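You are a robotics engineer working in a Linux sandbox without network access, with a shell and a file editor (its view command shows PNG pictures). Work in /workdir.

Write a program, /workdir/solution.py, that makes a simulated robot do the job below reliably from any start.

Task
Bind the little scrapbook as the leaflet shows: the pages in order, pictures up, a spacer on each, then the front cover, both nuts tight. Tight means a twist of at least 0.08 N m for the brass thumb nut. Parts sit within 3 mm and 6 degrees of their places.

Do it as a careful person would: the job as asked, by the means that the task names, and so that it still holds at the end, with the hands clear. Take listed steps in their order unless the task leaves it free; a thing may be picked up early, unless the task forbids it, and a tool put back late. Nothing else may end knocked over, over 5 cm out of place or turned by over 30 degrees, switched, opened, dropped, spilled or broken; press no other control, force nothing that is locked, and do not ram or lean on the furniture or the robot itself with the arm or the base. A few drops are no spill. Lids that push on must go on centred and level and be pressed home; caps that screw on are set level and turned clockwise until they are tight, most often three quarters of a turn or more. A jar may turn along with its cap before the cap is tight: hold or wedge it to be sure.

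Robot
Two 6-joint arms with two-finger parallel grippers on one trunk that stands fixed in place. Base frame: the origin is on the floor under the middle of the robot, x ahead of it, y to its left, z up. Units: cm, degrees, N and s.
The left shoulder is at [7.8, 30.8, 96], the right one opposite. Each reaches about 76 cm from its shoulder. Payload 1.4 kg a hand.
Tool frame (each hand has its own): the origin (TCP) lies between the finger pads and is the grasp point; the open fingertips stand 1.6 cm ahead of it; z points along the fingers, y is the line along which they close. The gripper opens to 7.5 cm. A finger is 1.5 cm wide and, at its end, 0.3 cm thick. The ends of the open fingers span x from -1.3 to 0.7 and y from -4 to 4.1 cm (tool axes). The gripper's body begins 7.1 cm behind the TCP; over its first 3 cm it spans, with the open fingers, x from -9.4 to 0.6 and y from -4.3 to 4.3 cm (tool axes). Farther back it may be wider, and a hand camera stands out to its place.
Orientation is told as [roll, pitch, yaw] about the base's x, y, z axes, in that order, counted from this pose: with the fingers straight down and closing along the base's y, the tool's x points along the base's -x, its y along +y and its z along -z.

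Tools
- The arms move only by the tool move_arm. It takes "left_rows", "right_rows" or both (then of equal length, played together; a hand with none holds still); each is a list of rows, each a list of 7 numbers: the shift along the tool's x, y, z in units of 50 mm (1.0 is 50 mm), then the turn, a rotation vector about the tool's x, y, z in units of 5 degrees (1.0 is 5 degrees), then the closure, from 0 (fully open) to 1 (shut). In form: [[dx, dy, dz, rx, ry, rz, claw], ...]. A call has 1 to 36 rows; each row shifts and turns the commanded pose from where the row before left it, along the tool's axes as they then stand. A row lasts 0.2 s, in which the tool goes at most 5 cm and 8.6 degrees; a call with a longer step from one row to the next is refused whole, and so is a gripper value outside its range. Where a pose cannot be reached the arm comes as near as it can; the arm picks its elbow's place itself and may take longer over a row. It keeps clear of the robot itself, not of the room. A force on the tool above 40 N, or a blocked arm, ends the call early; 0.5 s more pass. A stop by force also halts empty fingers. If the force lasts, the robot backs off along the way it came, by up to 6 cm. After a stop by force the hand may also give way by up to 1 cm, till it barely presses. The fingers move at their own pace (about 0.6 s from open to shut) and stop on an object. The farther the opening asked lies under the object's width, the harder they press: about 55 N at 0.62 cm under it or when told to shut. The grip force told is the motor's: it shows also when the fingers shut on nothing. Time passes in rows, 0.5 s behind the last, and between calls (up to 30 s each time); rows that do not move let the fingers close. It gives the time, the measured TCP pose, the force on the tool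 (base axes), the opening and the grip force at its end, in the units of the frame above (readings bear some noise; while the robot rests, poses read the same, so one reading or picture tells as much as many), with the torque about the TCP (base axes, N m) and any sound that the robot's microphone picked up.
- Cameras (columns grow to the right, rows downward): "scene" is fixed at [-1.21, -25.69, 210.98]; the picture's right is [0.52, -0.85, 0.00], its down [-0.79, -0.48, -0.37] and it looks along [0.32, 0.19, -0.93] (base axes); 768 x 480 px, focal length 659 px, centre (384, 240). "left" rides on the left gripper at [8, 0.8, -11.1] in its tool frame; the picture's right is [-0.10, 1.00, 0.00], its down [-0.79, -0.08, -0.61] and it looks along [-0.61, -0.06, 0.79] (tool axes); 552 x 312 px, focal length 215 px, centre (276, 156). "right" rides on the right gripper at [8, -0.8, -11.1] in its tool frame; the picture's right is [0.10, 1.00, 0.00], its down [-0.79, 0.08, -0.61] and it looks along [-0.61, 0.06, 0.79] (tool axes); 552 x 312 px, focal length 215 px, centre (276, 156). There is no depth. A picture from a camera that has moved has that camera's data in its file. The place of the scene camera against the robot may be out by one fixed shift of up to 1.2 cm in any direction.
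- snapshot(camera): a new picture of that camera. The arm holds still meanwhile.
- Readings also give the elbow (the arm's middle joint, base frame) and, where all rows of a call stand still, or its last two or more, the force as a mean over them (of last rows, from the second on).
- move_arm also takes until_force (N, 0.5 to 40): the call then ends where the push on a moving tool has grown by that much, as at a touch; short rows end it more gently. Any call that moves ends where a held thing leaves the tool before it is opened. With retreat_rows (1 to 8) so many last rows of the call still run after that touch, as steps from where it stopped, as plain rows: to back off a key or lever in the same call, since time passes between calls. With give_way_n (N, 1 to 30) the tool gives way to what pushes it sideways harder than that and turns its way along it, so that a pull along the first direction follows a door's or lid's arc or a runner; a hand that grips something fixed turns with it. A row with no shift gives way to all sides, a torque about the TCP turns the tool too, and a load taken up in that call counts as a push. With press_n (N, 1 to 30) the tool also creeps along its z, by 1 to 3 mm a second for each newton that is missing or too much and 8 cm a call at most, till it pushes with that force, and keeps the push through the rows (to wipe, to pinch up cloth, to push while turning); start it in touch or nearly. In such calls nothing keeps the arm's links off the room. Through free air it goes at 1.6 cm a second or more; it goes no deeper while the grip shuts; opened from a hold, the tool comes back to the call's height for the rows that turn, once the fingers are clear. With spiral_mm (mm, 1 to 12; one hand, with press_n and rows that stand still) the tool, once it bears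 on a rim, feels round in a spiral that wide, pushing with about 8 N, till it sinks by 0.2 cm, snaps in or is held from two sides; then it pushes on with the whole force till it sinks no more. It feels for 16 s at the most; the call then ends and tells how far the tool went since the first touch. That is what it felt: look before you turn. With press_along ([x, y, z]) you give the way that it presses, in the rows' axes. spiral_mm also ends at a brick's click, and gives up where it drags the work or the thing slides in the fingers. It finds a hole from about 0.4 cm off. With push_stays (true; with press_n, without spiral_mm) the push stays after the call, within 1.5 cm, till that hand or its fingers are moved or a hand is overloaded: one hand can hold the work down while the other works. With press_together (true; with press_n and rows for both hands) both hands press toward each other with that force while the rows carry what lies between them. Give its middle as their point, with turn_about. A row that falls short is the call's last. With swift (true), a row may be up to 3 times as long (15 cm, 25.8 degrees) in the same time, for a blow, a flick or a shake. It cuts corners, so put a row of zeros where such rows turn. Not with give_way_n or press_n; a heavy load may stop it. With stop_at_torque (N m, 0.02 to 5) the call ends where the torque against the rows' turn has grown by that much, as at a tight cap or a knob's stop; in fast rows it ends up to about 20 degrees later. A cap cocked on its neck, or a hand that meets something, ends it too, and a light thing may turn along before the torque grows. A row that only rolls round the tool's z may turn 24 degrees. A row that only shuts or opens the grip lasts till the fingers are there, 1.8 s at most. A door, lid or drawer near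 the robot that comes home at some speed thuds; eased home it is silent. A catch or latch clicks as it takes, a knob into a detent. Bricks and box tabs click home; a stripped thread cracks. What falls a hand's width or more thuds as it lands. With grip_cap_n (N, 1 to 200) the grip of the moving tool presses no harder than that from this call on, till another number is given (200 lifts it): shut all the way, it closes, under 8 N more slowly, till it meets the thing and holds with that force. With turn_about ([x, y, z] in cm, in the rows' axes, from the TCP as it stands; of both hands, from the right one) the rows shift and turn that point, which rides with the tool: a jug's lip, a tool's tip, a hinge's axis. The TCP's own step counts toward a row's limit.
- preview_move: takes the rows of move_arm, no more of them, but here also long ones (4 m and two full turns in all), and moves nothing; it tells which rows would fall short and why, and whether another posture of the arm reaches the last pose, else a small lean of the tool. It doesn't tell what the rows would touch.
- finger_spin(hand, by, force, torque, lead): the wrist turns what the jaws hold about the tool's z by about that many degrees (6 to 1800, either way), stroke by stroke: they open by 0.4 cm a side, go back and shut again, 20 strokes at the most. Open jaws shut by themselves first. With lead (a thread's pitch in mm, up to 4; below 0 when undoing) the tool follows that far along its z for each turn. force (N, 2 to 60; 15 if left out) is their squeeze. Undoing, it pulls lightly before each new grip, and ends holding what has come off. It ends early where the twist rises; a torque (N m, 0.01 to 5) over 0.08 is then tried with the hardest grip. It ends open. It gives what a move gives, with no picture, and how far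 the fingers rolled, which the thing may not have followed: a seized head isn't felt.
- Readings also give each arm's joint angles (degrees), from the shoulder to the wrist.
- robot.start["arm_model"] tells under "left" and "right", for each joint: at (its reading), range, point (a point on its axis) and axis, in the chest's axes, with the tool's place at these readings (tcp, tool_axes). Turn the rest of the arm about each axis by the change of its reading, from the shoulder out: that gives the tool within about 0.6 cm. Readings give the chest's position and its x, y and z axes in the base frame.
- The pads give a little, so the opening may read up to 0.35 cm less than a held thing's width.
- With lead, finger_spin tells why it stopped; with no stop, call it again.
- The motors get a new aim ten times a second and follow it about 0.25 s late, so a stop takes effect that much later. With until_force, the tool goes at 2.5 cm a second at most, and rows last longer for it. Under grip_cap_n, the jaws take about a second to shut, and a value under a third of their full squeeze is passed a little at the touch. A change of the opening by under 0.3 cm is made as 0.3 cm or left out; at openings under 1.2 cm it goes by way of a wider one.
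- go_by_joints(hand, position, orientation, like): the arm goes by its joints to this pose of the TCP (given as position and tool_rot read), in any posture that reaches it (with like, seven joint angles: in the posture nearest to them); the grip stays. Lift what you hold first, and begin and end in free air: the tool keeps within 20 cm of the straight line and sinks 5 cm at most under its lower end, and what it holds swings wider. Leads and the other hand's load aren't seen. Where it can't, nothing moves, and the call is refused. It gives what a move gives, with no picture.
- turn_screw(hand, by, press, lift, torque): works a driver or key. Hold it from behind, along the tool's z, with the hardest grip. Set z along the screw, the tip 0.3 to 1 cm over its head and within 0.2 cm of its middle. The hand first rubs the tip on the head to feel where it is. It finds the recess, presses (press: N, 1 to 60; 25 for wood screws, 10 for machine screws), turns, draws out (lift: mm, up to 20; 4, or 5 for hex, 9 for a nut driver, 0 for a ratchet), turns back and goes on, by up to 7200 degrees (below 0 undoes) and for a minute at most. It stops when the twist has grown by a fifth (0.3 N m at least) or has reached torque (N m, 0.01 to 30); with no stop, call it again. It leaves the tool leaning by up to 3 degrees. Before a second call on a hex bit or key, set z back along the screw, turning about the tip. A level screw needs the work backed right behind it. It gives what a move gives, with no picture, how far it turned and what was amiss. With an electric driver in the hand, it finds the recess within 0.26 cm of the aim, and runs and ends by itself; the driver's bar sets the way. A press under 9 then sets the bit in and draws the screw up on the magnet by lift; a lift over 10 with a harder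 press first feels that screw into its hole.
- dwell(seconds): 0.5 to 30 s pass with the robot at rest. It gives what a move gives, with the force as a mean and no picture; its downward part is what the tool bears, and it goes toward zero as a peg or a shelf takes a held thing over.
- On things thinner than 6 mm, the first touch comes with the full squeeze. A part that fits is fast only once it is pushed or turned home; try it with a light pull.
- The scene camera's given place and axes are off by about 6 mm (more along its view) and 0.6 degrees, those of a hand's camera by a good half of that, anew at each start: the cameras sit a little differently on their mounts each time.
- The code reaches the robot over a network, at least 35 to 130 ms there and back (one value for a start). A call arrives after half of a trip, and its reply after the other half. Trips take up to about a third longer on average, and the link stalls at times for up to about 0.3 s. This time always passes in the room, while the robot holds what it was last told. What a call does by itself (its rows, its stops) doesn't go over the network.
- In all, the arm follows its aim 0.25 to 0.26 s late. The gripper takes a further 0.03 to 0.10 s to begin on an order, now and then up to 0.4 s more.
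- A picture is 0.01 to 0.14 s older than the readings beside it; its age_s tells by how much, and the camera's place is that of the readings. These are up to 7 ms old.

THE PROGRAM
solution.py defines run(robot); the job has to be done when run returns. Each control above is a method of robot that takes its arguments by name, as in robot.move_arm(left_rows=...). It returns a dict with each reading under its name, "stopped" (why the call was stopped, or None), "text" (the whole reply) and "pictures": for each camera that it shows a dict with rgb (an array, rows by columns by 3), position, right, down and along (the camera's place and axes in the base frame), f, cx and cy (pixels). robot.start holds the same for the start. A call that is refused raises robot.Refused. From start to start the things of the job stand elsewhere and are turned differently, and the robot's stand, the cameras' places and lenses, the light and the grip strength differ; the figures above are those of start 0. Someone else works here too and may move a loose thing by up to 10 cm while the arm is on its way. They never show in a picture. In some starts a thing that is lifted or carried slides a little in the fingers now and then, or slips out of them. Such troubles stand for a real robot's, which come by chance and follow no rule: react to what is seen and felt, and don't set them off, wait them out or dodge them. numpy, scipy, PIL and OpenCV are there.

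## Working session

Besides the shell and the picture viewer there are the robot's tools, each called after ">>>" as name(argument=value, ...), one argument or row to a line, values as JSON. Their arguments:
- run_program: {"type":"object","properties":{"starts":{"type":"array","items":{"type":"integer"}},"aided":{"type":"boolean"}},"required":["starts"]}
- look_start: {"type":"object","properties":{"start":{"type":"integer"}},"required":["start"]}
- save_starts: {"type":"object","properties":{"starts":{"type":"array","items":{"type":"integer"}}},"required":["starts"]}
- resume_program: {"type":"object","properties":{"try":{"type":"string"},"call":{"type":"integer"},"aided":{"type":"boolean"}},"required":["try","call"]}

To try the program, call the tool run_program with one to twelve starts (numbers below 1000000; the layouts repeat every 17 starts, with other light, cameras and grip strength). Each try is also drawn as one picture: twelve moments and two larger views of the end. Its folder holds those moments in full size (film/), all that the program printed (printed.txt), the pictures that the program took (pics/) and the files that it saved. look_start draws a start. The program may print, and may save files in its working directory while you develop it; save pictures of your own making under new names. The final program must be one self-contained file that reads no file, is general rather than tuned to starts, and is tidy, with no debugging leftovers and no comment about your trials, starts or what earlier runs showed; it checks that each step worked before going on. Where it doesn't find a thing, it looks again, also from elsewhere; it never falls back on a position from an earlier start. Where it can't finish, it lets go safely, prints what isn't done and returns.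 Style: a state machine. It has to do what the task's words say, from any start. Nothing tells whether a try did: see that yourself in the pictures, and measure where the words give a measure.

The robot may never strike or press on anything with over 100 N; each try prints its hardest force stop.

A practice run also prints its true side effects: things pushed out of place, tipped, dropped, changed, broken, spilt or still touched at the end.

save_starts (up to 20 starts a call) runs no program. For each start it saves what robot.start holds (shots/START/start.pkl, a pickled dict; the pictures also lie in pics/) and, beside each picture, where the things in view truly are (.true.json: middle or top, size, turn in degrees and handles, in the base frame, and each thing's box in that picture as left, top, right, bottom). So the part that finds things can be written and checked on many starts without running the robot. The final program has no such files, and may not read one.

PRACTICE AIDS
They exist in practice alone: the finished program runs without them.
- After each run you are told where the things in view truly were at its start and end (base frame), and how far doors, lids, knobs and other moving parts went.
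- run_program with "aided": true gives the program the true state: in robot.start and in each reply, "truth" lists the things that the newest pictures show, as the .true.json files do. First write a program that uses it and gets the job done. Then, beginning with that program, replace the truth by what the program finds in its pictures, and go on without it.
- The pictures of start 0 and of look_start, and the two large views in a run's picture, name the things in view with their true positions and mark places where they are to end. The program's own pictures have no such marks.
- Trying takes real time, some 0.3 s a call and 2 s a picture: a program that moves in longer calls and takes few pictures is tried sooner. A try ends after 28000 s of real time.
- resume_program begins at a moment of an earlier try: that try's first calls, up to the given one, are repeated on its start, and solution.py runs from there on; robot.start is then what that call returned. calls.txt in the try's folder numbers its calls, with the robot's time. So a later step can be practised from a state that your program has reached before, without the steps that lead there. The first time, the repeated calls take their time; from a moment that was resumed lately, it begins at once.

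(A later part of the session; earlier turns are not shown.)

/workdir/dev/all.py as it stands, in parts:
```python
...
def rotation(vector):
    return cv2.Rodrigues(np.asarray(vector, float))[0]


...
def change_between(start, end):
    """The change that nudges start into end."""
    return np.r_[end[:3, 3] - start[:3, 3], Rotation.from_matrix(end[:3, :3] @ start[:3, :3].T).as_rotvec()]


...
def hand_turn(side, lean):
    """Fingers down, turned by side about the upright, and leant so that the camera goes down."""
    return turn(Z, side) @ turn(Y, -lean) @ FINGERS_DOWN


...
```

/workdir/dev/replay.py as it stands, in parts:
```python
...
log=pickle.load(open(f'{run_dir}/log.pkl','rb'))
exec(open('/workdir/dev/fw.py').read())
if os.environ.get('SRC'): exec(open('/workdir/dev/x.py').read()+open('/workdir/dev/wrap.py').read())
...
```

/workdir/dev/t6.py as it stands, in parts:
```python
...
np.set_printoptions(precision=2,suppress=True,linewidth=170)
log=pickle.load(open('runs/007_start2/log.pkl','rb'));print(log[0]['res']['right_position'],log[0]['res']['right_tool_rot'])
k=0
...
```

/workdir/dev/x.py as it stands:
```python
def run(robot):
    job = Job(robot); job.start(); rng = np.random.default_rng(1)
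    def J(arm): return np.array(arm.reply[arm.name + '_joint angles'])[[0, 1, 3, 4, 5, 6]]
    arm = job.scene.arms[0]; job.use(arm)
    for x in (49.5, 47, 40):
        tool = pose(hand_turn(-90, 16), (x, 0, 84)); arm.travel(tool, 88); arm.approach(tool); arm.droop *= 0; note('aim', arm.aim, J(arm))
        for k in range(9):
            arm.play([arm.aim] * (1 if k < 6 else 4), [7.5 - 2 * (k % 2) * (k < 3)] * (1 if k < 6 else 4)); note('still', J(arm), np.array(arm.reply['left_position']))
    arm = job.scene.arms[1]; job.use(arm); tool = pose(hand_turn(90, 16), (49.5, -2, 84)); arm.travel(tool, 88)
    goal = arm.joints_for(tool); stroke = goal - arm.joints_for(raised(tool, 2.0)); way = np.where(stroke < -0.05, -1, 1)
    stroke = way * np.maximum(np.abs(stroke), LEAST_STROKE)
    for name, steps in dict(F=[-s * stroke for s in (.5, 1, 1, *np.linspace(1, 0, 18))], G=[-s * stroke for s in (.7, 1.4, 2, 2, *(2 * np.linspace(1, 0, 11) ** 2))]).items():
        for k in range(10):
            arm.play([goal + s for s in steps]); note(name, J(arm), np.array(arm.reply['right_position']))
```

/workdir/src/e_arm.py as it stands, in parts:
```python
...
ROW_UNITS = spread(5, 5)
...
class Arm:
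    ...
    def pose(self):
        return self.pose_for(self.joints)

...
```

```bash
cd /workdir; cat > dev/t13.py <<'E'
exec(open('/workdir/dev/fw.py').read())
log=pickle.load(open('runs/011_start2/log.pkl','rb'))
for i in range(40,60,2): print(i,log[i]['res']['right_position'],log[i]['res']['right_tool_rot'])
for i in (45,55):
  rows=np.array(log[i]['args']['right_rows'])[:,:6];print(rows[[0,1,2,3,4,5,-1]].tolist())
  R0=hand_turn(90,16)
  for mode in ('pre','post','mid'):
    T=pose(R0)
    for r in rows:
        s=r*ROW_UNITS;Q=rotation(s[3:]);M={'pre':np.eye(3),'post':Q,'mid':rotation(s[3:]/2)}[mode]
        T=T@pose(Q,M@s[:3])
    print(mode,change_between(pose(R0),T)*[10,10,10,57.3,57.3,57.3])
E
python dev/t13.py
```

```text
40 [49.44, -2.43, 83.07] [0.9, -15.1, 89.2]
42 [49.53, -2.63, 83.14] [0.9, -15.1, 89.3]
44 [49.56, -2.66, 83.15] [0.5, -15.1, 89.3]
46 [49.6, -2.83, 83.26] [0.6, -15.4, 89.5]
48 [49.76, -2.81, 83.33] [0.4, -15.6, 89.9]
50 [49.72, -2.98, 83.23] [0.6, -15.5, 89.8]
52 [49.68, -3.02, 83.31] [0.6, -15.5, 89.5]
54 [49.76, -2.99, 83.3] [0.7, -15.6, 89.7]
56 [49.82, -2.87, 83.43] [0.2, -15.7, 89.8]
58 [49.76, -2.84, 83.43] [0.3, -15.6, 89.7]
[[0.156, -0.035, -0.034, -0.064, 0.28, 0.351], [0.159, -0.033, -0.033, -0.064, 0.281, 0.347], [-0.0, 0.0, 0.0, 0.0, 0.0, -0.0], [-0.0, 0.0, 0.0, 0.0, 0.0, -0.0], [-0.019, 0.005, 0.004, 0.008, -0.033, -0.041], [-0.019, 0.004, 0.003, 0.007, -0.033, -0.041], [-0.018, 0.004, 0.004, 0.008, -0.033, -0.042]]
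pre [ 0.01  0.02 -0.    0.    0.   -0.  ]
post [-0.5 -0.1  0.4  0.   0.  -0. ]
mid [-0.25 -0.04  0.2   0.    0.   -0.  ]
[[0.22, -0.047, -0.049, -0.09, 0.393, 0.49], [0.223, -0.043, -0.046, -0.088, 0.393, 0.484], [0.195, -0.033, -0.036, -0.073, 0.338, 0.409], [-0.0, -0.0, -0.0, -0.0, 0.0, 0.0], [-0.0, -0.0, -0.0, -0.0, 0.0, 0.0], [-0.124, 0.024, 0.02, 0.046, -0.214, -0.259], [-0.006, 0.002, 0.002, 0.003, -0.011, -0.014]]
pre [-0.03 -0.01 -0.    0.   -0.   -0.  ]
post [-1.75 -0.29  1.39  0.   -0.   -0.  ]
mid [-0.89 -0.16  0.69  0.   -0.   -0.  ]
```

```bash
cd /workdir && ls -la . src dev && wc -l src/*.py
```

```text
.:
total 104
drwxr-xr-x 10 agent agent  4096 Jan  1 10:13 .
drwxr-xr-x 22 root  root   4096 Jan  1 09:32 ..
drwxr-xr-x  2 agent agent  4096 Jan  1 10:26 __pycache__
drwxr-xr-x  2 agent agent  4096 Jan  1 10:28 dev
drwxr-xr-x  2 agent agent  4096 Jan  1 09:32 pics
drwxr-xr-x 13 agent agent  4096 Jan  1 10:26 runs
drwxr-xr-x 33 agent agent  4096 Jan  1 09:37 shots
-rw-r--r--  1 agent agent 59077 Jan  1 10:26 solution.py
drwxr-xr-x  2 agent agent  4096 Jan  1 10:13 src
drwxr-xr-x  3 agent agent  4096 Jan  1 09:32 start0
drwxr-xr-x  2 agent agent  4096 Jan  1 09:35 v

dev:
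total 232
drwxr-xr-x  2 agent agent  4096 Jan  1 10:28 .
drwxr-xr-x 10 agent agent  4096 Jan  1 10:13 ..
-rw-r--r--  1 agent agent 56541 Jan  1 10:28 all.py
-rwxr-xr-x  1 agent agent   164 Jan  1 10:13 build.sh
-rw-r--r--  1 agent agent  1993 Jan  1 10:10 fw.py
-rw-r--r--  1 agent agent   206 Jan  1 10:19 h1.py
-rw-r--r--  1 agent agent  1497 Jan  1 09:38 kin.py
-rw-r--r--  1 agent agent  2217 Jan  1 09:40 lib0.py
-rw-r--r--  1 agent agent  4047 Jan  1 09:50 lib1.py
-rw-r--r--  1 agent agent 56634 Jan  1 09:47 poses005.pkl
-rw-r--r--  1 agent agent  2177 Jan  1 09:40 reach.py
-rw-r--r--  1 agent agent  1904 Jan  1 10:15 replay.py
-rw-r--r--  1 agent agent   793 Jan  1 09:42 sheet.py
-rw-r--r--  1 agent agent   860 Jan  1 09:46 t1.py
-rw-r--r--  1 agent agent   478 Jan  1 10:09 t10.py
-rw-r--r--  1 agent agent   932 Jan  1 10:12 t11.py
-rw-r--r--  1 agent agent   960 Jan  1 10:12 t12.py
-rw-r--r--  1 agent agent   589 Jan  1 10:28 t13.py
-rw-r--r--  1 agent agent  2449 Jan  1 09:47 t2.py
-rw-r--r--  1 agent agent  2304 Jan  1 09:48 t3.py
-rw-r--r--  1 agent agent  1542 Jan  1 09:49 t4.py
-rw-r--r--  1 agent agent  1079 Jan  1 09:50 t5.py
-rw-r--r--  1 agent agent  1179 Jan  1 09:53 t6.py
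-rw-r--r--  1 agent agent   528 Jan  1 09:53 t7.py
-rw-r--r--  1 agent agent  2466 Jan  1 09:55 t8.py
-rw-r--r--  1 agent agent  1009 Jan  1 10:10 t9.py
-rw-r--r--  1 agent agent 14125 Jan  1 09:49 vis0.py
-rw-r--r--  1 agent agent  1353 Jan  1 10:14 wrap.py
-rw-r--r--  1 agent agent  1183 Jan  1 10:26 x.py

src:
total 84
drwxr-xr-x  2 agent agent  4096 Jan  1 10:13 .
drwxr-xr-x 10 agent agent  4096 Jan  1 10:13 ..
-rw-r--r--  1 agent agent  2460 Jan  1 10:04 a_geom.py
-rw-r--r--  1 agent agent  3117 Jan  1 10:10 b_belief.py
-rw-r--r--  1 agent agent  9232 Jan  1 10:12 c_models.py
-rw-r--r--  1 agent agent 12606 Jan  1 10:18 d_vision.py
-rw-r--r--  1 agent agent  9627 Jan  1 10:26 e_arm.py
-rw-r--r--  1 agent agent  9444 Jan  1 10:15 f_scene.py
-rw-r--r--  1 agent agent  4164 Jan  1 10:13 g_plan.py
-rw-r--r--  1 agent agent  5891 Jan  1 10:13 h_job.py
   82 src/a_geom.py
   79 src/b_belief.py
  191 src/c_models.py
  221 src/d_vision.py
  182 src/e_arm.py
  194 src/f_scene.py
   85 src/g_plan.py
  148 src/h_job.py
 1182 total
```

```bash
cd /workdir && cat src/a_geom.py src/b_belief.py src/c_models.py src/d_vision.py
```

```text
"""Binds the little scrapbook: four pages with a spacer on each, the front cover, two thumb nuts.

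The hand cameras find everything. Models of the things are fitted to the edges in each picture,
and one Kalman filter holds the poses of the things together with the errors of the arms' readings.
A state machine picks, threads and screws, and checks each step in a picture before it goes on.
Units are cm and degrees; the turns inside pose changes are radians.
"""
import itertools

import cv2
import numpy as np
from scipy.linalg import block_diag
from scipy.ndimage import gaussian_filter1d
from scipy.spatial import ConvexHull
from scipy.spatial.transform import Rotation

# ---------------------------------------------------------------- geometry

X, Y, Z = np.eye(3)
FINGERS_DOWN = np.diag([-1.0, 1.0, -1.0])


def rotation(vector):
    return cv2.Rodrigues(np.asarray(vector, float))[0]


def turn(axis, degrees):
    return rotation(np.radians(degrees) * np.asarray(axis, float))


def pose(rot=np.eye(3), at=(0, 0, 0)):
    matrix = np.eye(4)
    matrix[:3, :3], matrix[:3, 3] = rot, at
    return matrix


def inv(matrix):
    return pose(matrix[:3, :3].T, -matrix[:3, :3].T @ matrix[:3, 3])


def apply(matrix, points):
    return np.asarray(points, float) @ matrix[:3, :3].T + matrix[:3, 3]


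def raised(matrix, height):
    return pose(at=height * Z) @ matrix


def nudge(matrix, change):
    """The pose shifted by change[:3] and turned by change[3:] about its own origin."""
    return pose(rotation(change[3:]) @ matrix[:3, :3], matrix[:3, 3] + change[:3])


def change_between(start, end):
    """The change that nudges start into end."""
    return np.r_[end[:3, 3] - start[:3, 3], Rotation.from_matrix(end[:3, :3] @ start[:3, :3].T).as_rotvec()]


def carried_to(lever):
    """Turns a change told at one point into the same motion told at the point + lever."""
    matrix = np.eye(6)
    matrix[:3, 3:] = np.cross(np.eye(3), lever).T
    return matrix


def heading(matrix):
    return np.degrees(np.arctan2(matrix[1, 0], matrix[0, 0]))


def tilt(matrix):
    return np.degrees(np.arccos(np.clip(matrix[2, 2], -1, 1)))


def unit(vectors):
    return vectors / np.maximum(np.linalg.norm(vectors, axis=-1, keepdims=True), 1e-9)


def spread(shift, degrees):
    """Six standard deviations of a pose, from one or three each for its place and its turn."""
    return np.r_[np.broadcast_to(shift, 3), np.radians(np.broadcast_to(degrees, 3))]


# ---------------------------------------------------------------- belief

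class Belief:
    """Mean and covariance of all that is estimated, in blocks of six numbers."""

    def __init__(self):
        self.mean, self.cov = np.zeros(0), np.zeros((0, 0))

    @property
    def state(self):
        return self.mean.copy(), self.cov.copy()

    @state.setter
    def state(self, state):
        self.mean, self.cov = (array.copy() for array in state)

    def add(self, deviations):
        self.mean = np.r_[self.mean, np.zeros(6)]
        self.cov = block_diag(self.cov, np.diag(np.square(deviations)))
        return slice(len(self.mean) - 6, len(self.mean))

    def loosen(self, slot, deviations):
        self.cov[slot, slot] += np.diag(np.square(deviations))

    def fade(self, slot, keep, deviations):
        """Keeps a share of what is known of a block and lets the rest go back to the given spread."""
        self.mean[slot] *= keep
        self.cov[slot] *= keep
        self.cov[:, slot] *= keep
        self.loosen(slot, np.sqrt(1 - keep ** 2) * deviations)

    def tell(self, index, value, deviation):
        """Takes in a measurement of one number."""
        gain = self.cov[index] / (self.cov[index, index] + deviation ** 2)
        self.mean = self.mean + gain * (value - self.mean[index])
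        self.cov = self.cov - np.outer(gain, self.cov[index])


class Frame:
    """An uncertain pose, told against a parent frame or, without one, against the robot's base."""

    def __init__(self, belief, parent=None, anchor=np.eye(4), deviations=np.zeros(6)):
        self.belief, self.parent, self.anchor = belief, parent, anchor
        self.slot = belief.add(deviations)

    @property
    def local(self):
        return nudge(self.anchor, self.belief.mean[self.slot])

    @property
    def pose(self):
        return self.parent.pose @ self.local if self.parent else self.local

    def motion(self, point):
        """How the frame moves, told at a point in base axes, as the belief's numbers change."""
        rows = self.parent.motion(point) if self.parent else np.zeros((6, len(self.belief.mean)))
        axes = self.parent.pose[:3, :3] if self.parent else np.eye(3)
        rows[:, self.slot] += carried_to(point - self.pose[:3, 3]) @ np.kron(np.eye(2), axes)
        return rows

    def put(self, parent, local, deviations):
        """Forgets where the frame was and sets it anew."""
        self.parent, self.anchor = parent, local
        self.belief.fade(self.slot, 0, deviations)

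    def hand_to(self, parent):
        """Keeps the frame where it is, but lets it ride with another parent from now on."""
        here = self.pose
        mix = np.eye(len(self.belief.mean))
        mix[self.slot] = np.kron(np.eye(2), parent.pose[:3, :3].T) @ (
            self.motion(here[:3, 3]) - parent.motion(here[:3, 3]))
        self.belief.cov = mix @ self.belief.cov @ mix.T
        self.parent, self.anchor = parent, inv(parent.pose) @ here
        self.belief.mean[self.slot] = 0

    def loosen(self, shift, degrees):
        self.belief.loosen(self.slot, spread(shift, degrees))


# ---------------------------------------------------------------- models
# A flat part has its origin under the middle between its holes, and y points to its hole end.

UNKNOWN = (np.nan,) * 3
COLOURS = dict(board=(68, 85, 71), table=(130, 110, 88), wood=(155, 127, 87), cradle=(123, 98, 68),
               cover=(110, 66, 42), white=(180, 174, 167), gold=(200, 168, 100), brass=(85, 60, 20),
               blue=(95, 122, 150), yellow=(190, 163, 78), green=(116, 145, 106), pink=(175, 120, 128),
               spacer=(108, 102, 98), finger=(36, 36, 33))
HOLES = np.array([[-1.8, 0, 0], [1.8, 0, 0]])
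HOLE_RADIUS, POST_RADIUS, POST_TOP, BACK_TOP = 0.3, 0.24, 3.5, 0.4
NUT_RADIUS, NUT_HEIGHT = 0.8, 1.0
BOARD = (-17.5, 12.5, -42.7, 33.3)
REST_LEVEL, BOARD_LEVEL, TABLE_LEVEL = 0.0, -1.0, -1.9
BOOK_HEIGHT = 75.4


class Solid:
    """A convex solid, perhaps with upright holes and with rectangles printed on its level faces."""

    def __init__(self, corners, colour, holes=(), prints=(), shade=0.55):
        self.corners = np.array(corners, float)
        faces = np.unique(ConvexHull(self.corners).equations.round(7), axis=0)
        self.normals, self.offsets = faces[:, :3], -faces[:, 3]
        self.colour, self.holes, self.prints, self.shade = np.array(colour, float), holes, prints, shade

    def span(self, origin, rays):
        """Where the rays enter and leave, and by which face they enter."""
        rate = rays @ self.normals.T
        rate[rate == 0] = 1e-12
        reach = (self.offsets - self.normals @ origin) / rate
        entries = np.where(rate < 0, reach, -np.inf)
        return entries.max(1), np.where(rate > 0, reach, np.inf).min(1), entries.argmax(1)

    def cast(self, origin, rays):
        """Which rays hit, at what depth, and the colour there."""
        near, far, face = self.span(origin, rays)
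        hit = np.flatnonzero((near < far) & (near > 0))
        entry, leave = (origin + depth[hit, None] * rays[hit] for depth in (near, far))
        level, stopped = np.abs(self.normals[face[hit], 2]) > 0.9, np.ones(len(hit), bool)
        colour = np.tile(self.colour, (len(hit), 1))
        for (x0, x1, y0, y1), ink in self.prints:
            colour[level & (entry[:, 0] > x0) & (entry[:, 0] < x1) & (entry[:, 1] > y0) & (entry[:, 1] < y1)] = ink
        for middle in self.holes:
            enters, leaves = (np.hypot(*(points - middle)[:, :2].T) < HOLE_RADIUS for points in (entry, leave))
            stopped &= ~(enters & leaves)
            level &= ~enters
        colour[~level] *= self.shade
        return hit[stopped], near[hit][stopped], colour[stopped]


def block(x0, x1, y0, y1, z0, z1, colour, **more):
    return Solid(list(itertools.product((x0, x1), (y0, y1), (z0, z1))), colour, **more)


def rod(middle, radius, z0, z1, colour, **more):
    return Solid(np.vstack([ring(middle + z * Z, radius * 1.01, 16)[:, :3] for z in (z0, z1)]), colour, **more)


def line(start, end, count):
    """Edge points along a line, each with its direction."""
    start, end = np.array(start, float), np.array(end, float)
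    return np.c_[start + (np.arange(count)[:, None] + 0.5) / count * (end - start),
                 np.tile(unit(end - start), (count, 1))]


def outline(x0, x1, y0, y1, z, gap=0.55):
    corners = np.array([(x0, y0, z), (x1, y0, z), (x1, y1, z), (x0, y1, z), (x0, y0, z)])
    return np.vstack([line(a, b, int(np.ceil(np.linalg.norm(b - a) / gap))) for a, b in zip(corners, corners[1:])])


def ring(middle, radius, count):
    angle = np.linspace(0, 2 * np.pi, count, endpoint=False)
    out = np.c_[np.cos(angle), np.sin(angle), 0 * angle]
    return np.c_[middle + radius * out, np.cross(Z, out)]


def inset(rectangle, by):
    return tuple(np.add(rectangle, (by, -by, by, -by)))


class Shape:
    """Solids, the edges worth measuring on them, and upright rods whose flanks count as edges too."""

    def __init__(self, colour, solids, edges=(), rods=(), thickness=0.0, shiny=False):
        self.colour, self.solids, self.rods = np.array(colour, float), solids, rods
        self.fixed_edges, self.thickness, self.shiny = np.vstack([np.zeros((0, 6)), *edges]), thickness, shiny
        corners = np.vstack([solid.corners for solid in solids])
        self.low, self.high = corners.min(0), corners.max(0)
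        self.middle = (self.low + self.high) / 2
        self.bounds = block(*np.c_[self.low - 0.01, self.high + 0.01].ravel(), UNKNOWN)

    def edges(self, eye):
        edges = [self.fixed_edges]
        for middle, radius, z0, z1, count in self.rods:
            toward = (eye - middle) * (1, 1, 0)
            near = min(radius / np.linalg.norm(toward), 1)
            for side in (-1, 1):
                foot = middle + radius * (near * unit(toward) + side * np.sqrt(1 - near ** 2) * np.cross(Z, unit(toward)))
                edges.append(line(foot + z0 * Z, foot + z1 * Z, count))
        return np.vstack(edges)


def hole_rims(z):
    return [ring(middle + z * Z, HOLE_RADIUS, 10) for middle in HOLES]


def page_shape(colour):
    strip, leaf, frame = (-2.8, 2.8, -1.2, 0.9), (-2.8, 2.8, -10.3, -1.2), (-2.22, 2.22, -9.38, -2.14)
    return Shape(colour, [block(*strip, 0, 0.2, colour, holes=HOLES),
                          block(*leaf, 0, 0.5, colour, prints=[(frame, COLOURS['white']), (inset(frame, 0.2), UNKNOWN)])],
                 [outline(*strip, 0.2, 0.45), outline(*leaf, 0.5), outline(*frame, 0.5), *hole_rims(0.2)], thickness=0.2)


def spacer_shape():
    strip = (-2.8, 2.8, -0.85, 0.85)
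    return Shape(COLOURS['spacer'], [block(*strip, 0, 0.3, COLOURS['spacer'], holes=HOLES)],
                 [outline(*strip, 0.3, 0.35), *hole_rims(0.3)], thickness=0.3)


def front_shape():
    brown, cover, frame = COLOURS['cover'], (-2.9, 2.9, -10.5, 1.0), (-1.645, 1.645, -9.14, -2.65)
    prints = [(frame, COLOURS['gold']), (inset(frame, 0.1), brown), ((-2.9, 2.9, -1.14, -1.08), np.multiply(brown, 0.5))]
    return Shape(brown, [block(*cover, 0, 0.4, brown, holes=HOLES, prints=prints)],
                 [outline(*cover, 0.4), outline(*frame, 0.4), line((-2.9, -1.08, 0.4), (2.9, -1.08, 0.4), 10),
                  *hole_rims(0.4)], thickness=0.4)


def nut_shape():
    centre = np.zeros(3)
    return Shape(COLOURS['brass'], [rod(centre, NUT_RADIUS, 0, NUT_HEIGHT, COLOURS['brass'], shade=0.6)],
                 [ring(centre, NUT_RADIUS, 24), ring(NUT_HEIGHT * Z, NUT_RADIUS, 24)],
                 rods=[(centre, NUT_RADIUS, 0.1, NUT_HEIGHT - 0.1, 4)], thickness=NUT_HEIGHT, shiny=True)


def back_shape():
    """The back cover in its cradle."""
    cover, sheet, cradle = (-2.9, 2.9, -10.5, 1.0), (-2.627, 2.627, -10.238, -1.09), (-3.4, 3.4, -11.0, 1.5)
    solids = [block(*cover, 0, BACK_TOP, COLOURS['cover'], prints=[(sheet, COLOURS['white'])]),
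              block(*cradle, BOARD_LEVEL, 0, COLOURS['cradle'])]
    edges = [outline(*cover, BACK_TOP), outline(*sheet, BACK_TOP), outline(*cradle, 0)]
    for x, y, (wide, long) in itertools.product(cradle[:2], cradle[2:], ((2.14, 0.435), (0.435, 2.14))):
        stop = (*sorted((x, x - np.sign(x) * wide)), *sorted((y, y - np.sign(y) * long)))
        solids.append(block(*stop, 0, 0.3, COLOURS['wood']))
        edges.append(outline(*stop, 0.3))
    return Shape(COLOURS['white'], solids, edges)


def posts_shape():
    top = POST_TOP - 0.08
    return Shape(COLOURS['brass'], [rod(foot, POST_RADIUS, BACK_TOP, top, COLOURS['brass'], shade=1) for foot in HOLES],
                 [ring(foot + top * Z, POST_RADIUS, 8) for foot in HOLES],
                 rods=[(foot, POST_RADIUS, BACK_TOP + 0.2, top - 0.1, 10) for foot in HOLES], shiny=True)


def board_shape():
    """The work board that carries the cradle, and the table round it."""
    return Shape(COLOURS['board'],
                 [block(*BOARD, TABLE_LEVEL, BOARD_LEVEL, COLOURS['wood'], prints=[(BOARD, COLOURS['board'])]),
                  block(*inset(BOARD, -20), TABLE_LEVEL - 1, TABLE_LEVEL, COLOURS['table'])],
                 [outline(*BOARD, BOARD_LEVEL, 1.5)])


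def finger_shape(side):
    """One finger, with its pad in the plane y = 0 of the tool's axes."""
    tip = np.array([(0.7, 0, 1.25), (0.25, 0, 1.68), (-0.5, 0, 1.68), (-4.4, 0, -2.4), (0.7, 0, -2.4),
                    (0.7, 0.14, 1.25), (0.7, 0.95, -2.4), (-4.4, 0.95, -2.4)]) * (1, side, 1)
    root = np.array([(0.9, -0.1, -1.6), (-3.9, -0.1, -1.6), (0.9, 1.0, -1.6), (-3.9, 1.0, -1.6),
                     (1.2, -0.1, -7), (-9.4, -0.1, -7), (1.2, 2.8, -7), (-9.4, 2.8, -7)]) * (1, side, 1)
    return Shape(COLOURS['finger'], [Solid(tip, COLOURS['finger'], shade=1), Solid(root, UNKNOWN)],
                 [line(tip[a], tip[b], count) for a, b, count in ((0, 1, 3), (1, 2, 3), (2, 3, 24), (5, 6, 20))])


def palm_shape():
    return Shape(UNKNOWN, [block(-10, 1.2, -7, 7, -10, -5.2, UNKNOWN), block(-9, 1.2, -4.5, 4.5, -22, -10, UNKNOWN)])


class Body:
    """A shape that rides with a frame."""

    def __init__(self, name, shape, frame, offset=np.eye(4)):
        self.name, self.shape, self.frame, self.offset = name, shape, frame, offset

    @property
    def pose(self):
        return self.frame.pose @ self.offset

    @property
    def middle(self):
        return apply(self.pose, self.shape.middle)


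# ---------------------------------------------------------------- pictures

def told_pose(picture):
    axes = np.c_[picture['right'], picture['down'], picture['along']]
    return pose(Rotation.from_matrix(axes).as_matrix(), picture['position'])


class View:
    """A picture, the frame of its camera, and the gain that takes the models' colours to its own."""

    def __init__(self, picture, camera):
        self.rgb, self.camera, self.gain = picture['rgb'].astype(np.float32), camera, np.ones(3)
        self.focus, self.centre = picture['f'], np.array([picture['cx'], picture['cy']]) - 0.5
        self.size = np.array(self.rgb.shape[1::-1])
        self.follow()

    def follow(self):
        self.pose = self.camera.pose
        self.eye = self.pose[:3, 3]

    def project(self, points):
        seen = apply(inv(self.pose), points)
        return self.centre + self.focus * seen[..., :2] / np.maximum(seen[..., 2:], 1e-3), seen[..., 2]

    def inside(self, pixels):
        return ((pixels > 4) & (pixels < self.size - 5)).all(-1)

    def sample(self, pixels):
        pixels = pixels.astype(np.float32)
        return cv2.remap(self.rgb, pixels[..., 0], pixels[..., 1], cv2.INTER_CUBIC, borderMode=cv2.BORDER_REPLICATE)

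    def cast(self, bodies, pixels):
        """What the models show at the pixels: depth, colour and the index of the body."""
        pixels = pixels.reshape(-1, 2)
        rays = np.c_[(pixels - self.centre) / self.focus, np.ones(len(pixels))] @ self.pose[:3, :3].T
        depth, colour, owner = np.full(len(rays), np.inf), np.full(rays.shape, np.nan), np.full(len(rays), -1)
        for index, body in enumerate(bodies):
            into = inv(body.pose)
            origin, local = apply(into, self.eye), rays @ into[:3, :3].T
            near, far, _ = body.shape.bounds.span(origin, local)
            close = np.flatnonzero((near < far) & (far > 0))
            for solid in body.shape.solids if len(close) else ():
                hit, reach, paint = solid.cast(origin, local[close])
                front = reach < depth[close[hit]]
                hit = close[hit[front]]
                depth[hit], colour[hit], owner[hit] = reach[front], paint[front], index
        return depth, colour, owner

    def balance(self, bodies):
        """Sets the gain from where the models expect the board, or else from all known colours."""
        pixels = np.stack(np.meshgrid(*(np.arange(4, size, 8) for size in self.size)), -1).reshape(-1, 2)
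        expected, seen = self.cast(bodies, pixels)[1], self.rgb[pixels[:, 1], pixels[:, 0]]
        board = (expected == COLOURS['board']).all(1)
        use = board if board.sum() > 60 else np.isfinite(expected).all(1)
        if use.any():
            self.gain = np.median(seen[use] / expected[use], axis=0)

    def rates(self, points, normals, about):
        """How the points move along their normals, in pixels, as their body is nudged about a point."""
        seen = apply(inv(self.pose), points)
        shift = np.c_[normals, -(normals * seen[:, :2]).sum(1) / seen[:, 2]] @ self.pose[:3, :3].T
        shift *= self.focus / seen[:, 2:]
        return np.c_[shift, np.cross(points - about, shift)]


class Edges:
    """Edge points of one body, and the pixels at which a picture shows them."""

    def __init__(self, body, local, normals, found, trust):
        self.body, self.local, self.normals, self.found, self.trust = body, local, normals, found, trust

    def misses(self, view):
        return ((self.found - view.project(apply(self.body.pose, self.local))[0]) * self.normals).sum(1)

    def match(self, view):
        """The share of the edge points that the picture shows where the model has them."""
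        return np.mean((self.trust > 0.25) & (np.abs(self.misses(view)) < 1.0))

    def equations(self, view, tolerance):
        """Robust normal equations for the belief's numbers, damped by what a model can be trusted to."""
        place = self.body.pose
        misses, rates = self.misses(view), view.rates(apply(place, self.local), self.normals, place[:3, 3])
        weighted = rates.T * (self.trust / (1 + (misses / tolerance) ** 2) ** 2 / max(0.5, tolerance / 2) ** 2)
        damping = np.linalg.inv(np.eye(6) + weighted @ rates * spread(0.015, 0.1) ** 2)
        motion = self.body.frame.motion(place[:3, 3]) - view.camera.motion(place[:3, 3])
        return motion.T @ damping @ weighted @ rates @ motion, motion.T @ damping @ weighted @ misses


def visible_edges(view, bodies, wanted):
    """The edge points of the wanted bodies that nothing hides: body index, place on it, pixel, normal."""
    groups = []
    for body in wanted:
        place = body.pose
        edges = body.shape.edges(apply(inv(place), view.eye))
        pixels, depth = view.project(apply(place, edges[:, :3]))
        along = unit(view.project(apply(place, edges[:, :3] + 0.01 * edges[:, 3:]))[0] - pixels)
        groups.append((np.full(len(edges), bodies.index(body)), edges[:, :3], pixels, along @ [[0, 1], [-1, 0]], depth))
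    who, local, pixels, normals, depth = map(np.concatenate, zip(*groups))
    shown = (depth > 2) & view.inside(pixels)
    shown[shown] = view.cast(bodies, pixels[shown])[0] > depth[shown] - 0.12
    return who[shown], local[shown], pixels[shown], normals[shown]


ACROSS = np.arange(-3.75, 4, 0.5)
RUNS = 5


def expected_runs(view, bodies, covers, who, pixels, normals):
    """The runs of one colour that the models show across each edge point, and how far they can be relied on.

    The covers (the hands) hide things, but do not count as a background.
    """
    _, colour, owner = view.cast(bodies + covers, pixels[:, None] + ACROSS[:, None] * normals[:, None])
    colour, owner = colour.reshape(len(who), -1, 3) * view.gain, owner.reshape(len(who), -1)
    own, middle = owner == who[:, None], len(ACROSS) // 2
    colour[(owner >= len(bodies)) & ~own] = np.nan
    steps = np.abs(np.diff(colour, axis=1)).sum(2)
    run = np.cumsum(np.pad(steps != 0, ((0, 0), (1, 0))), axis=1)
    cuts = np.cumsum(np.pad(np.isnan(steps) | ((steps > 0) & ~own[:, 1:] & ~own[:, :-1]), ((0, 0), (1, 0))), axis=1)
    run += RUNS // 2 - run[:, [middle]] + 1
    sure = (cuts == cuts[:, [middle]]) & (run >= 0) & (run < RUNS)
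    window = np.clip(1 - 3 * gaussian_filter1d(1.0 - sure, 1.5, axis=1), 0, 1) * np.exp(-0.5 * (ACROSS / 2.6) ** 2)
    runs = ((run[:, None] == np.arange(RUNS)[:, None]) & sure[:, None])[..., None] * np.nan_to_num(colour)[:, None]
    usable = (steps[:, middle - 1] > 15 * view.gain.mean()) & (window[:, middle - 1:middle + 1].min(1) > 0.6)
    return gaussian_filter1d(runs, 1.5, axis=2, mode='nearest'), window, usable & own[:, middle - 1:middle + 1].any(1)


def measure_edges(view, bodies, covers, wanted, reach):
    """Slides the models' colours along each edge's normal, up to reach pixels, to where they fit best.

    Each run of colour takes its own brightness, as shadows fall unevenly; on brass, brightness is left out.
    """
    who, local, pixels, normals = visible_edges(view, bodies + covers, wanted)
    if not len(who):
        return []
    runs, window, usable = expected_runs(view, bodies, covers, who, pixels, normals)
    if not usable.any():
        return []
    who, local, pixels, normals, runs, window = (array[usable] for array in (who, local, pixels, normals, runs, window))
    shifts = np.arange(-2 * reach, 2 * reach + 1) / 2
    spots = pixels[:, None] + np.arange(ACROSS[0] - reach, ACROSS[-1] + reach + 0.1, 0.5)[:, None] * normals[:, None]
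    sideways = (normals @ [[0, 1], [-1, 0]])[:, None]
    seen = gaussian_filter1d(sum(view.sample(spots + k * sideways) for k in (-0.9, 0, 0.9)) / 3, 0.7, axis=1)
    seen = np.lib.stride_tricks.sliding_window_view(seen, len(ACROSS), axis=1).swapaxes(2, 3)
    glare = np.array([body.shape.shiny * unit(body.shape.colour * view.gain) if body.shape.shiny else 0 * Z
                      for body in bodies + covers])[who, None, None]
    share = (window / window.sum(1, keepdims=True))[:, None, :, None]

    def prepared(profiles):
        profiles = profiles - glare * (profiles * glare).sum(3, keepdims=True)
        level = (profiles * share).sum(2, keepdims=True)
        return ((profiles - 0.75 * level) * np.sqrt(share)).reshape(*profiles.shape[:2], -1), (level ** 2).sum((2, 3))

    (runs, brightness), (seen, level) = prepared(runs), prepared(seen)
    present = (brightness > 1).astype(float)
    link = np.diff(np.eye(RUNS), axis=0) * (present[:, 1:] * present[:, :-1])[..., None]
    stiffness = 0.012 * np.sqrt(brightness).sum(1)[:, None, None] ** 2 * link.swapaxes(1, 2) @ link + 1e-3 * np.eye(RUNS)
    overlap, power = seen @ runs.swapaxes(1, 2), (seen ** 2).sum(2)
    left = power - ((overlap @ np.linalg.inv(runs @ runs.swapaxes(1, 2) + stiffness)) * overlap).sum(2)
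    contrast = np.maximum(power - 0.25 ** 2 * level, 0)
    likeness = (contrast - left) / (contrast + 6 * view.gain.mean() ** 2)
    each, best = np.arange(len(who)), np.clip((likeness - 0.15 * (shifts / reach) ** 2).argmax(1), 1, len(shifts) - 2)
    before, peak, after = (likeness[each, best + k] for k in (-1, 0, 1))
    shift = shifts[best] + 0.5 * np.clip(0.5 * (before - after) / np.minimum(before - 2 * peak + after, -1e-6), -1, 1)
    found, trust = pixels + shift[:, None] * normals, np.clip((peak - 0.4) / 0.4, 0, 1)
    groups = [(body, who == (bodies + covers).index(body)) for body in wanted]
    return [Edges(body, local[mine], normals[mine], found[mine], trust[mine]) for body, mine in groups if mine.sum() >= 8]


def colour_features(rgb):
    logs = np.log(np.maximum(rgb, 0) + 4)
    return np.stack([logs[..., 0] - logs[..., 1], logs[..., 2] - logs[..., 1], logs.mean(-1)], -1)


def colour_pattern(shape, gap, size):
    """Seen from above about its middle: where a shape has its own colour, and a rim where it has not."""
    offsets = (np.arange(size) - size // 2) * gap
    points = shape.middle + np.stack(np.meshgrid(offsets, offsets, [0]), -1).reshape(-1, 3)
    eye, depth, colour = shape.middle + 1000 * Z, np.full(len(points), np.inf), np.zeros(points.shape)
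    for solid in shape.solids:
        hit, reach, paint = solid.cast(eye, points - eye)
        front = reach < depth[hit]
        depth[hit[front]], colour[hit[front]] = reach[front], paint[front]
    own = (colour == shape.colour).all(1).reshape(size, size).astype(np.float32)
    near = cv2.dilate(own, cv2.getStructuringElement(cv2.MORPH_ELLIPSE, (2 * round(0.9 / gap) + 1,) * 2))
    return own, (near - own) * np.isfinite(colour).all(1).reshape(size, size).astype(np.float32)


def colour_guesses(view, shape, plane, zone, hidden, count):
    """Places in a zone of a level plane at which the picture has the shape's colour pattern, best first.

    Each is given as the poses that it may mean: a long shape may lie either way round.
    """
    gap = 0.2 if shape.shiny else 0.25
    xs, ys = np.arange(*zone[:2], gap), np.arange(*zone[2:], gap)
    pixels, depth = view.project(apply(plane, np.stack(np.meshgrid(xs, ys, [0]), -1)[:, :, 0]))
    free = view.inside(pixels) & (depth > 2) & (depth < 70)
    free[free] = ~hidden(pixels[free])
    unlike = colour_features(view.sample(pixels) / view.gain) - colour_features(shape.colour)
    unlike /= (0.2, 0.4, 0.7) if shape.shiny else (0.13, 0.15, 0.4)
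    alike, free = (np.exp(-0.5 * (unlike ** 2).sum(2)) * free).astype(np.float32), free.astype(np.float32)
    size = 2 * round((np.linalg.norm((shape.high - shape.low)[:2]) / 2 + 1) / gap) + 1
    pattern, best, angles = colour_pattern(shape, gap, size), np.zeros(free.shape), np.zeros(free.shape)
    for angle in [0] if shape.shiny else range(0, 360, 10):
        spin, shares = cv2.getRotationMatrix2D((size // 2, size // 2), -angle, 1), []
        for mask in pattern:
            mask = cv2.warpAffine(mask, spin, (size, size)) / mask.sum()
            total, shown = (cv2.filter2D(image, -1, mask, borderType=cv2.BORDER_CONSTANT) for image in (alike, free))
            shares.append(total / np.maximum(shown, 0.7))
        score = shares[0] - shares[1]
        angles[score > best] = angle
        best = np.maximum(best, score)
    guesses = []
    while len(guesses) < count and best.max() > 0.2:
        row, column = np.unravel_index(best.argmax(), best.shape)
        guesses.append([plane @ pose(turn(Z, angles[row, column] + half), (xs[column], ys[row], 0))
                        @ pose(at=-shape.middle * (1, 1, 0)) for half in ((0, 180) if shape.middle[1] < -1 else (0,))])
        cv2.circle(best, (int(column), int(row)), round(1.6 / gap), 0, -1)
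    return guesses
```

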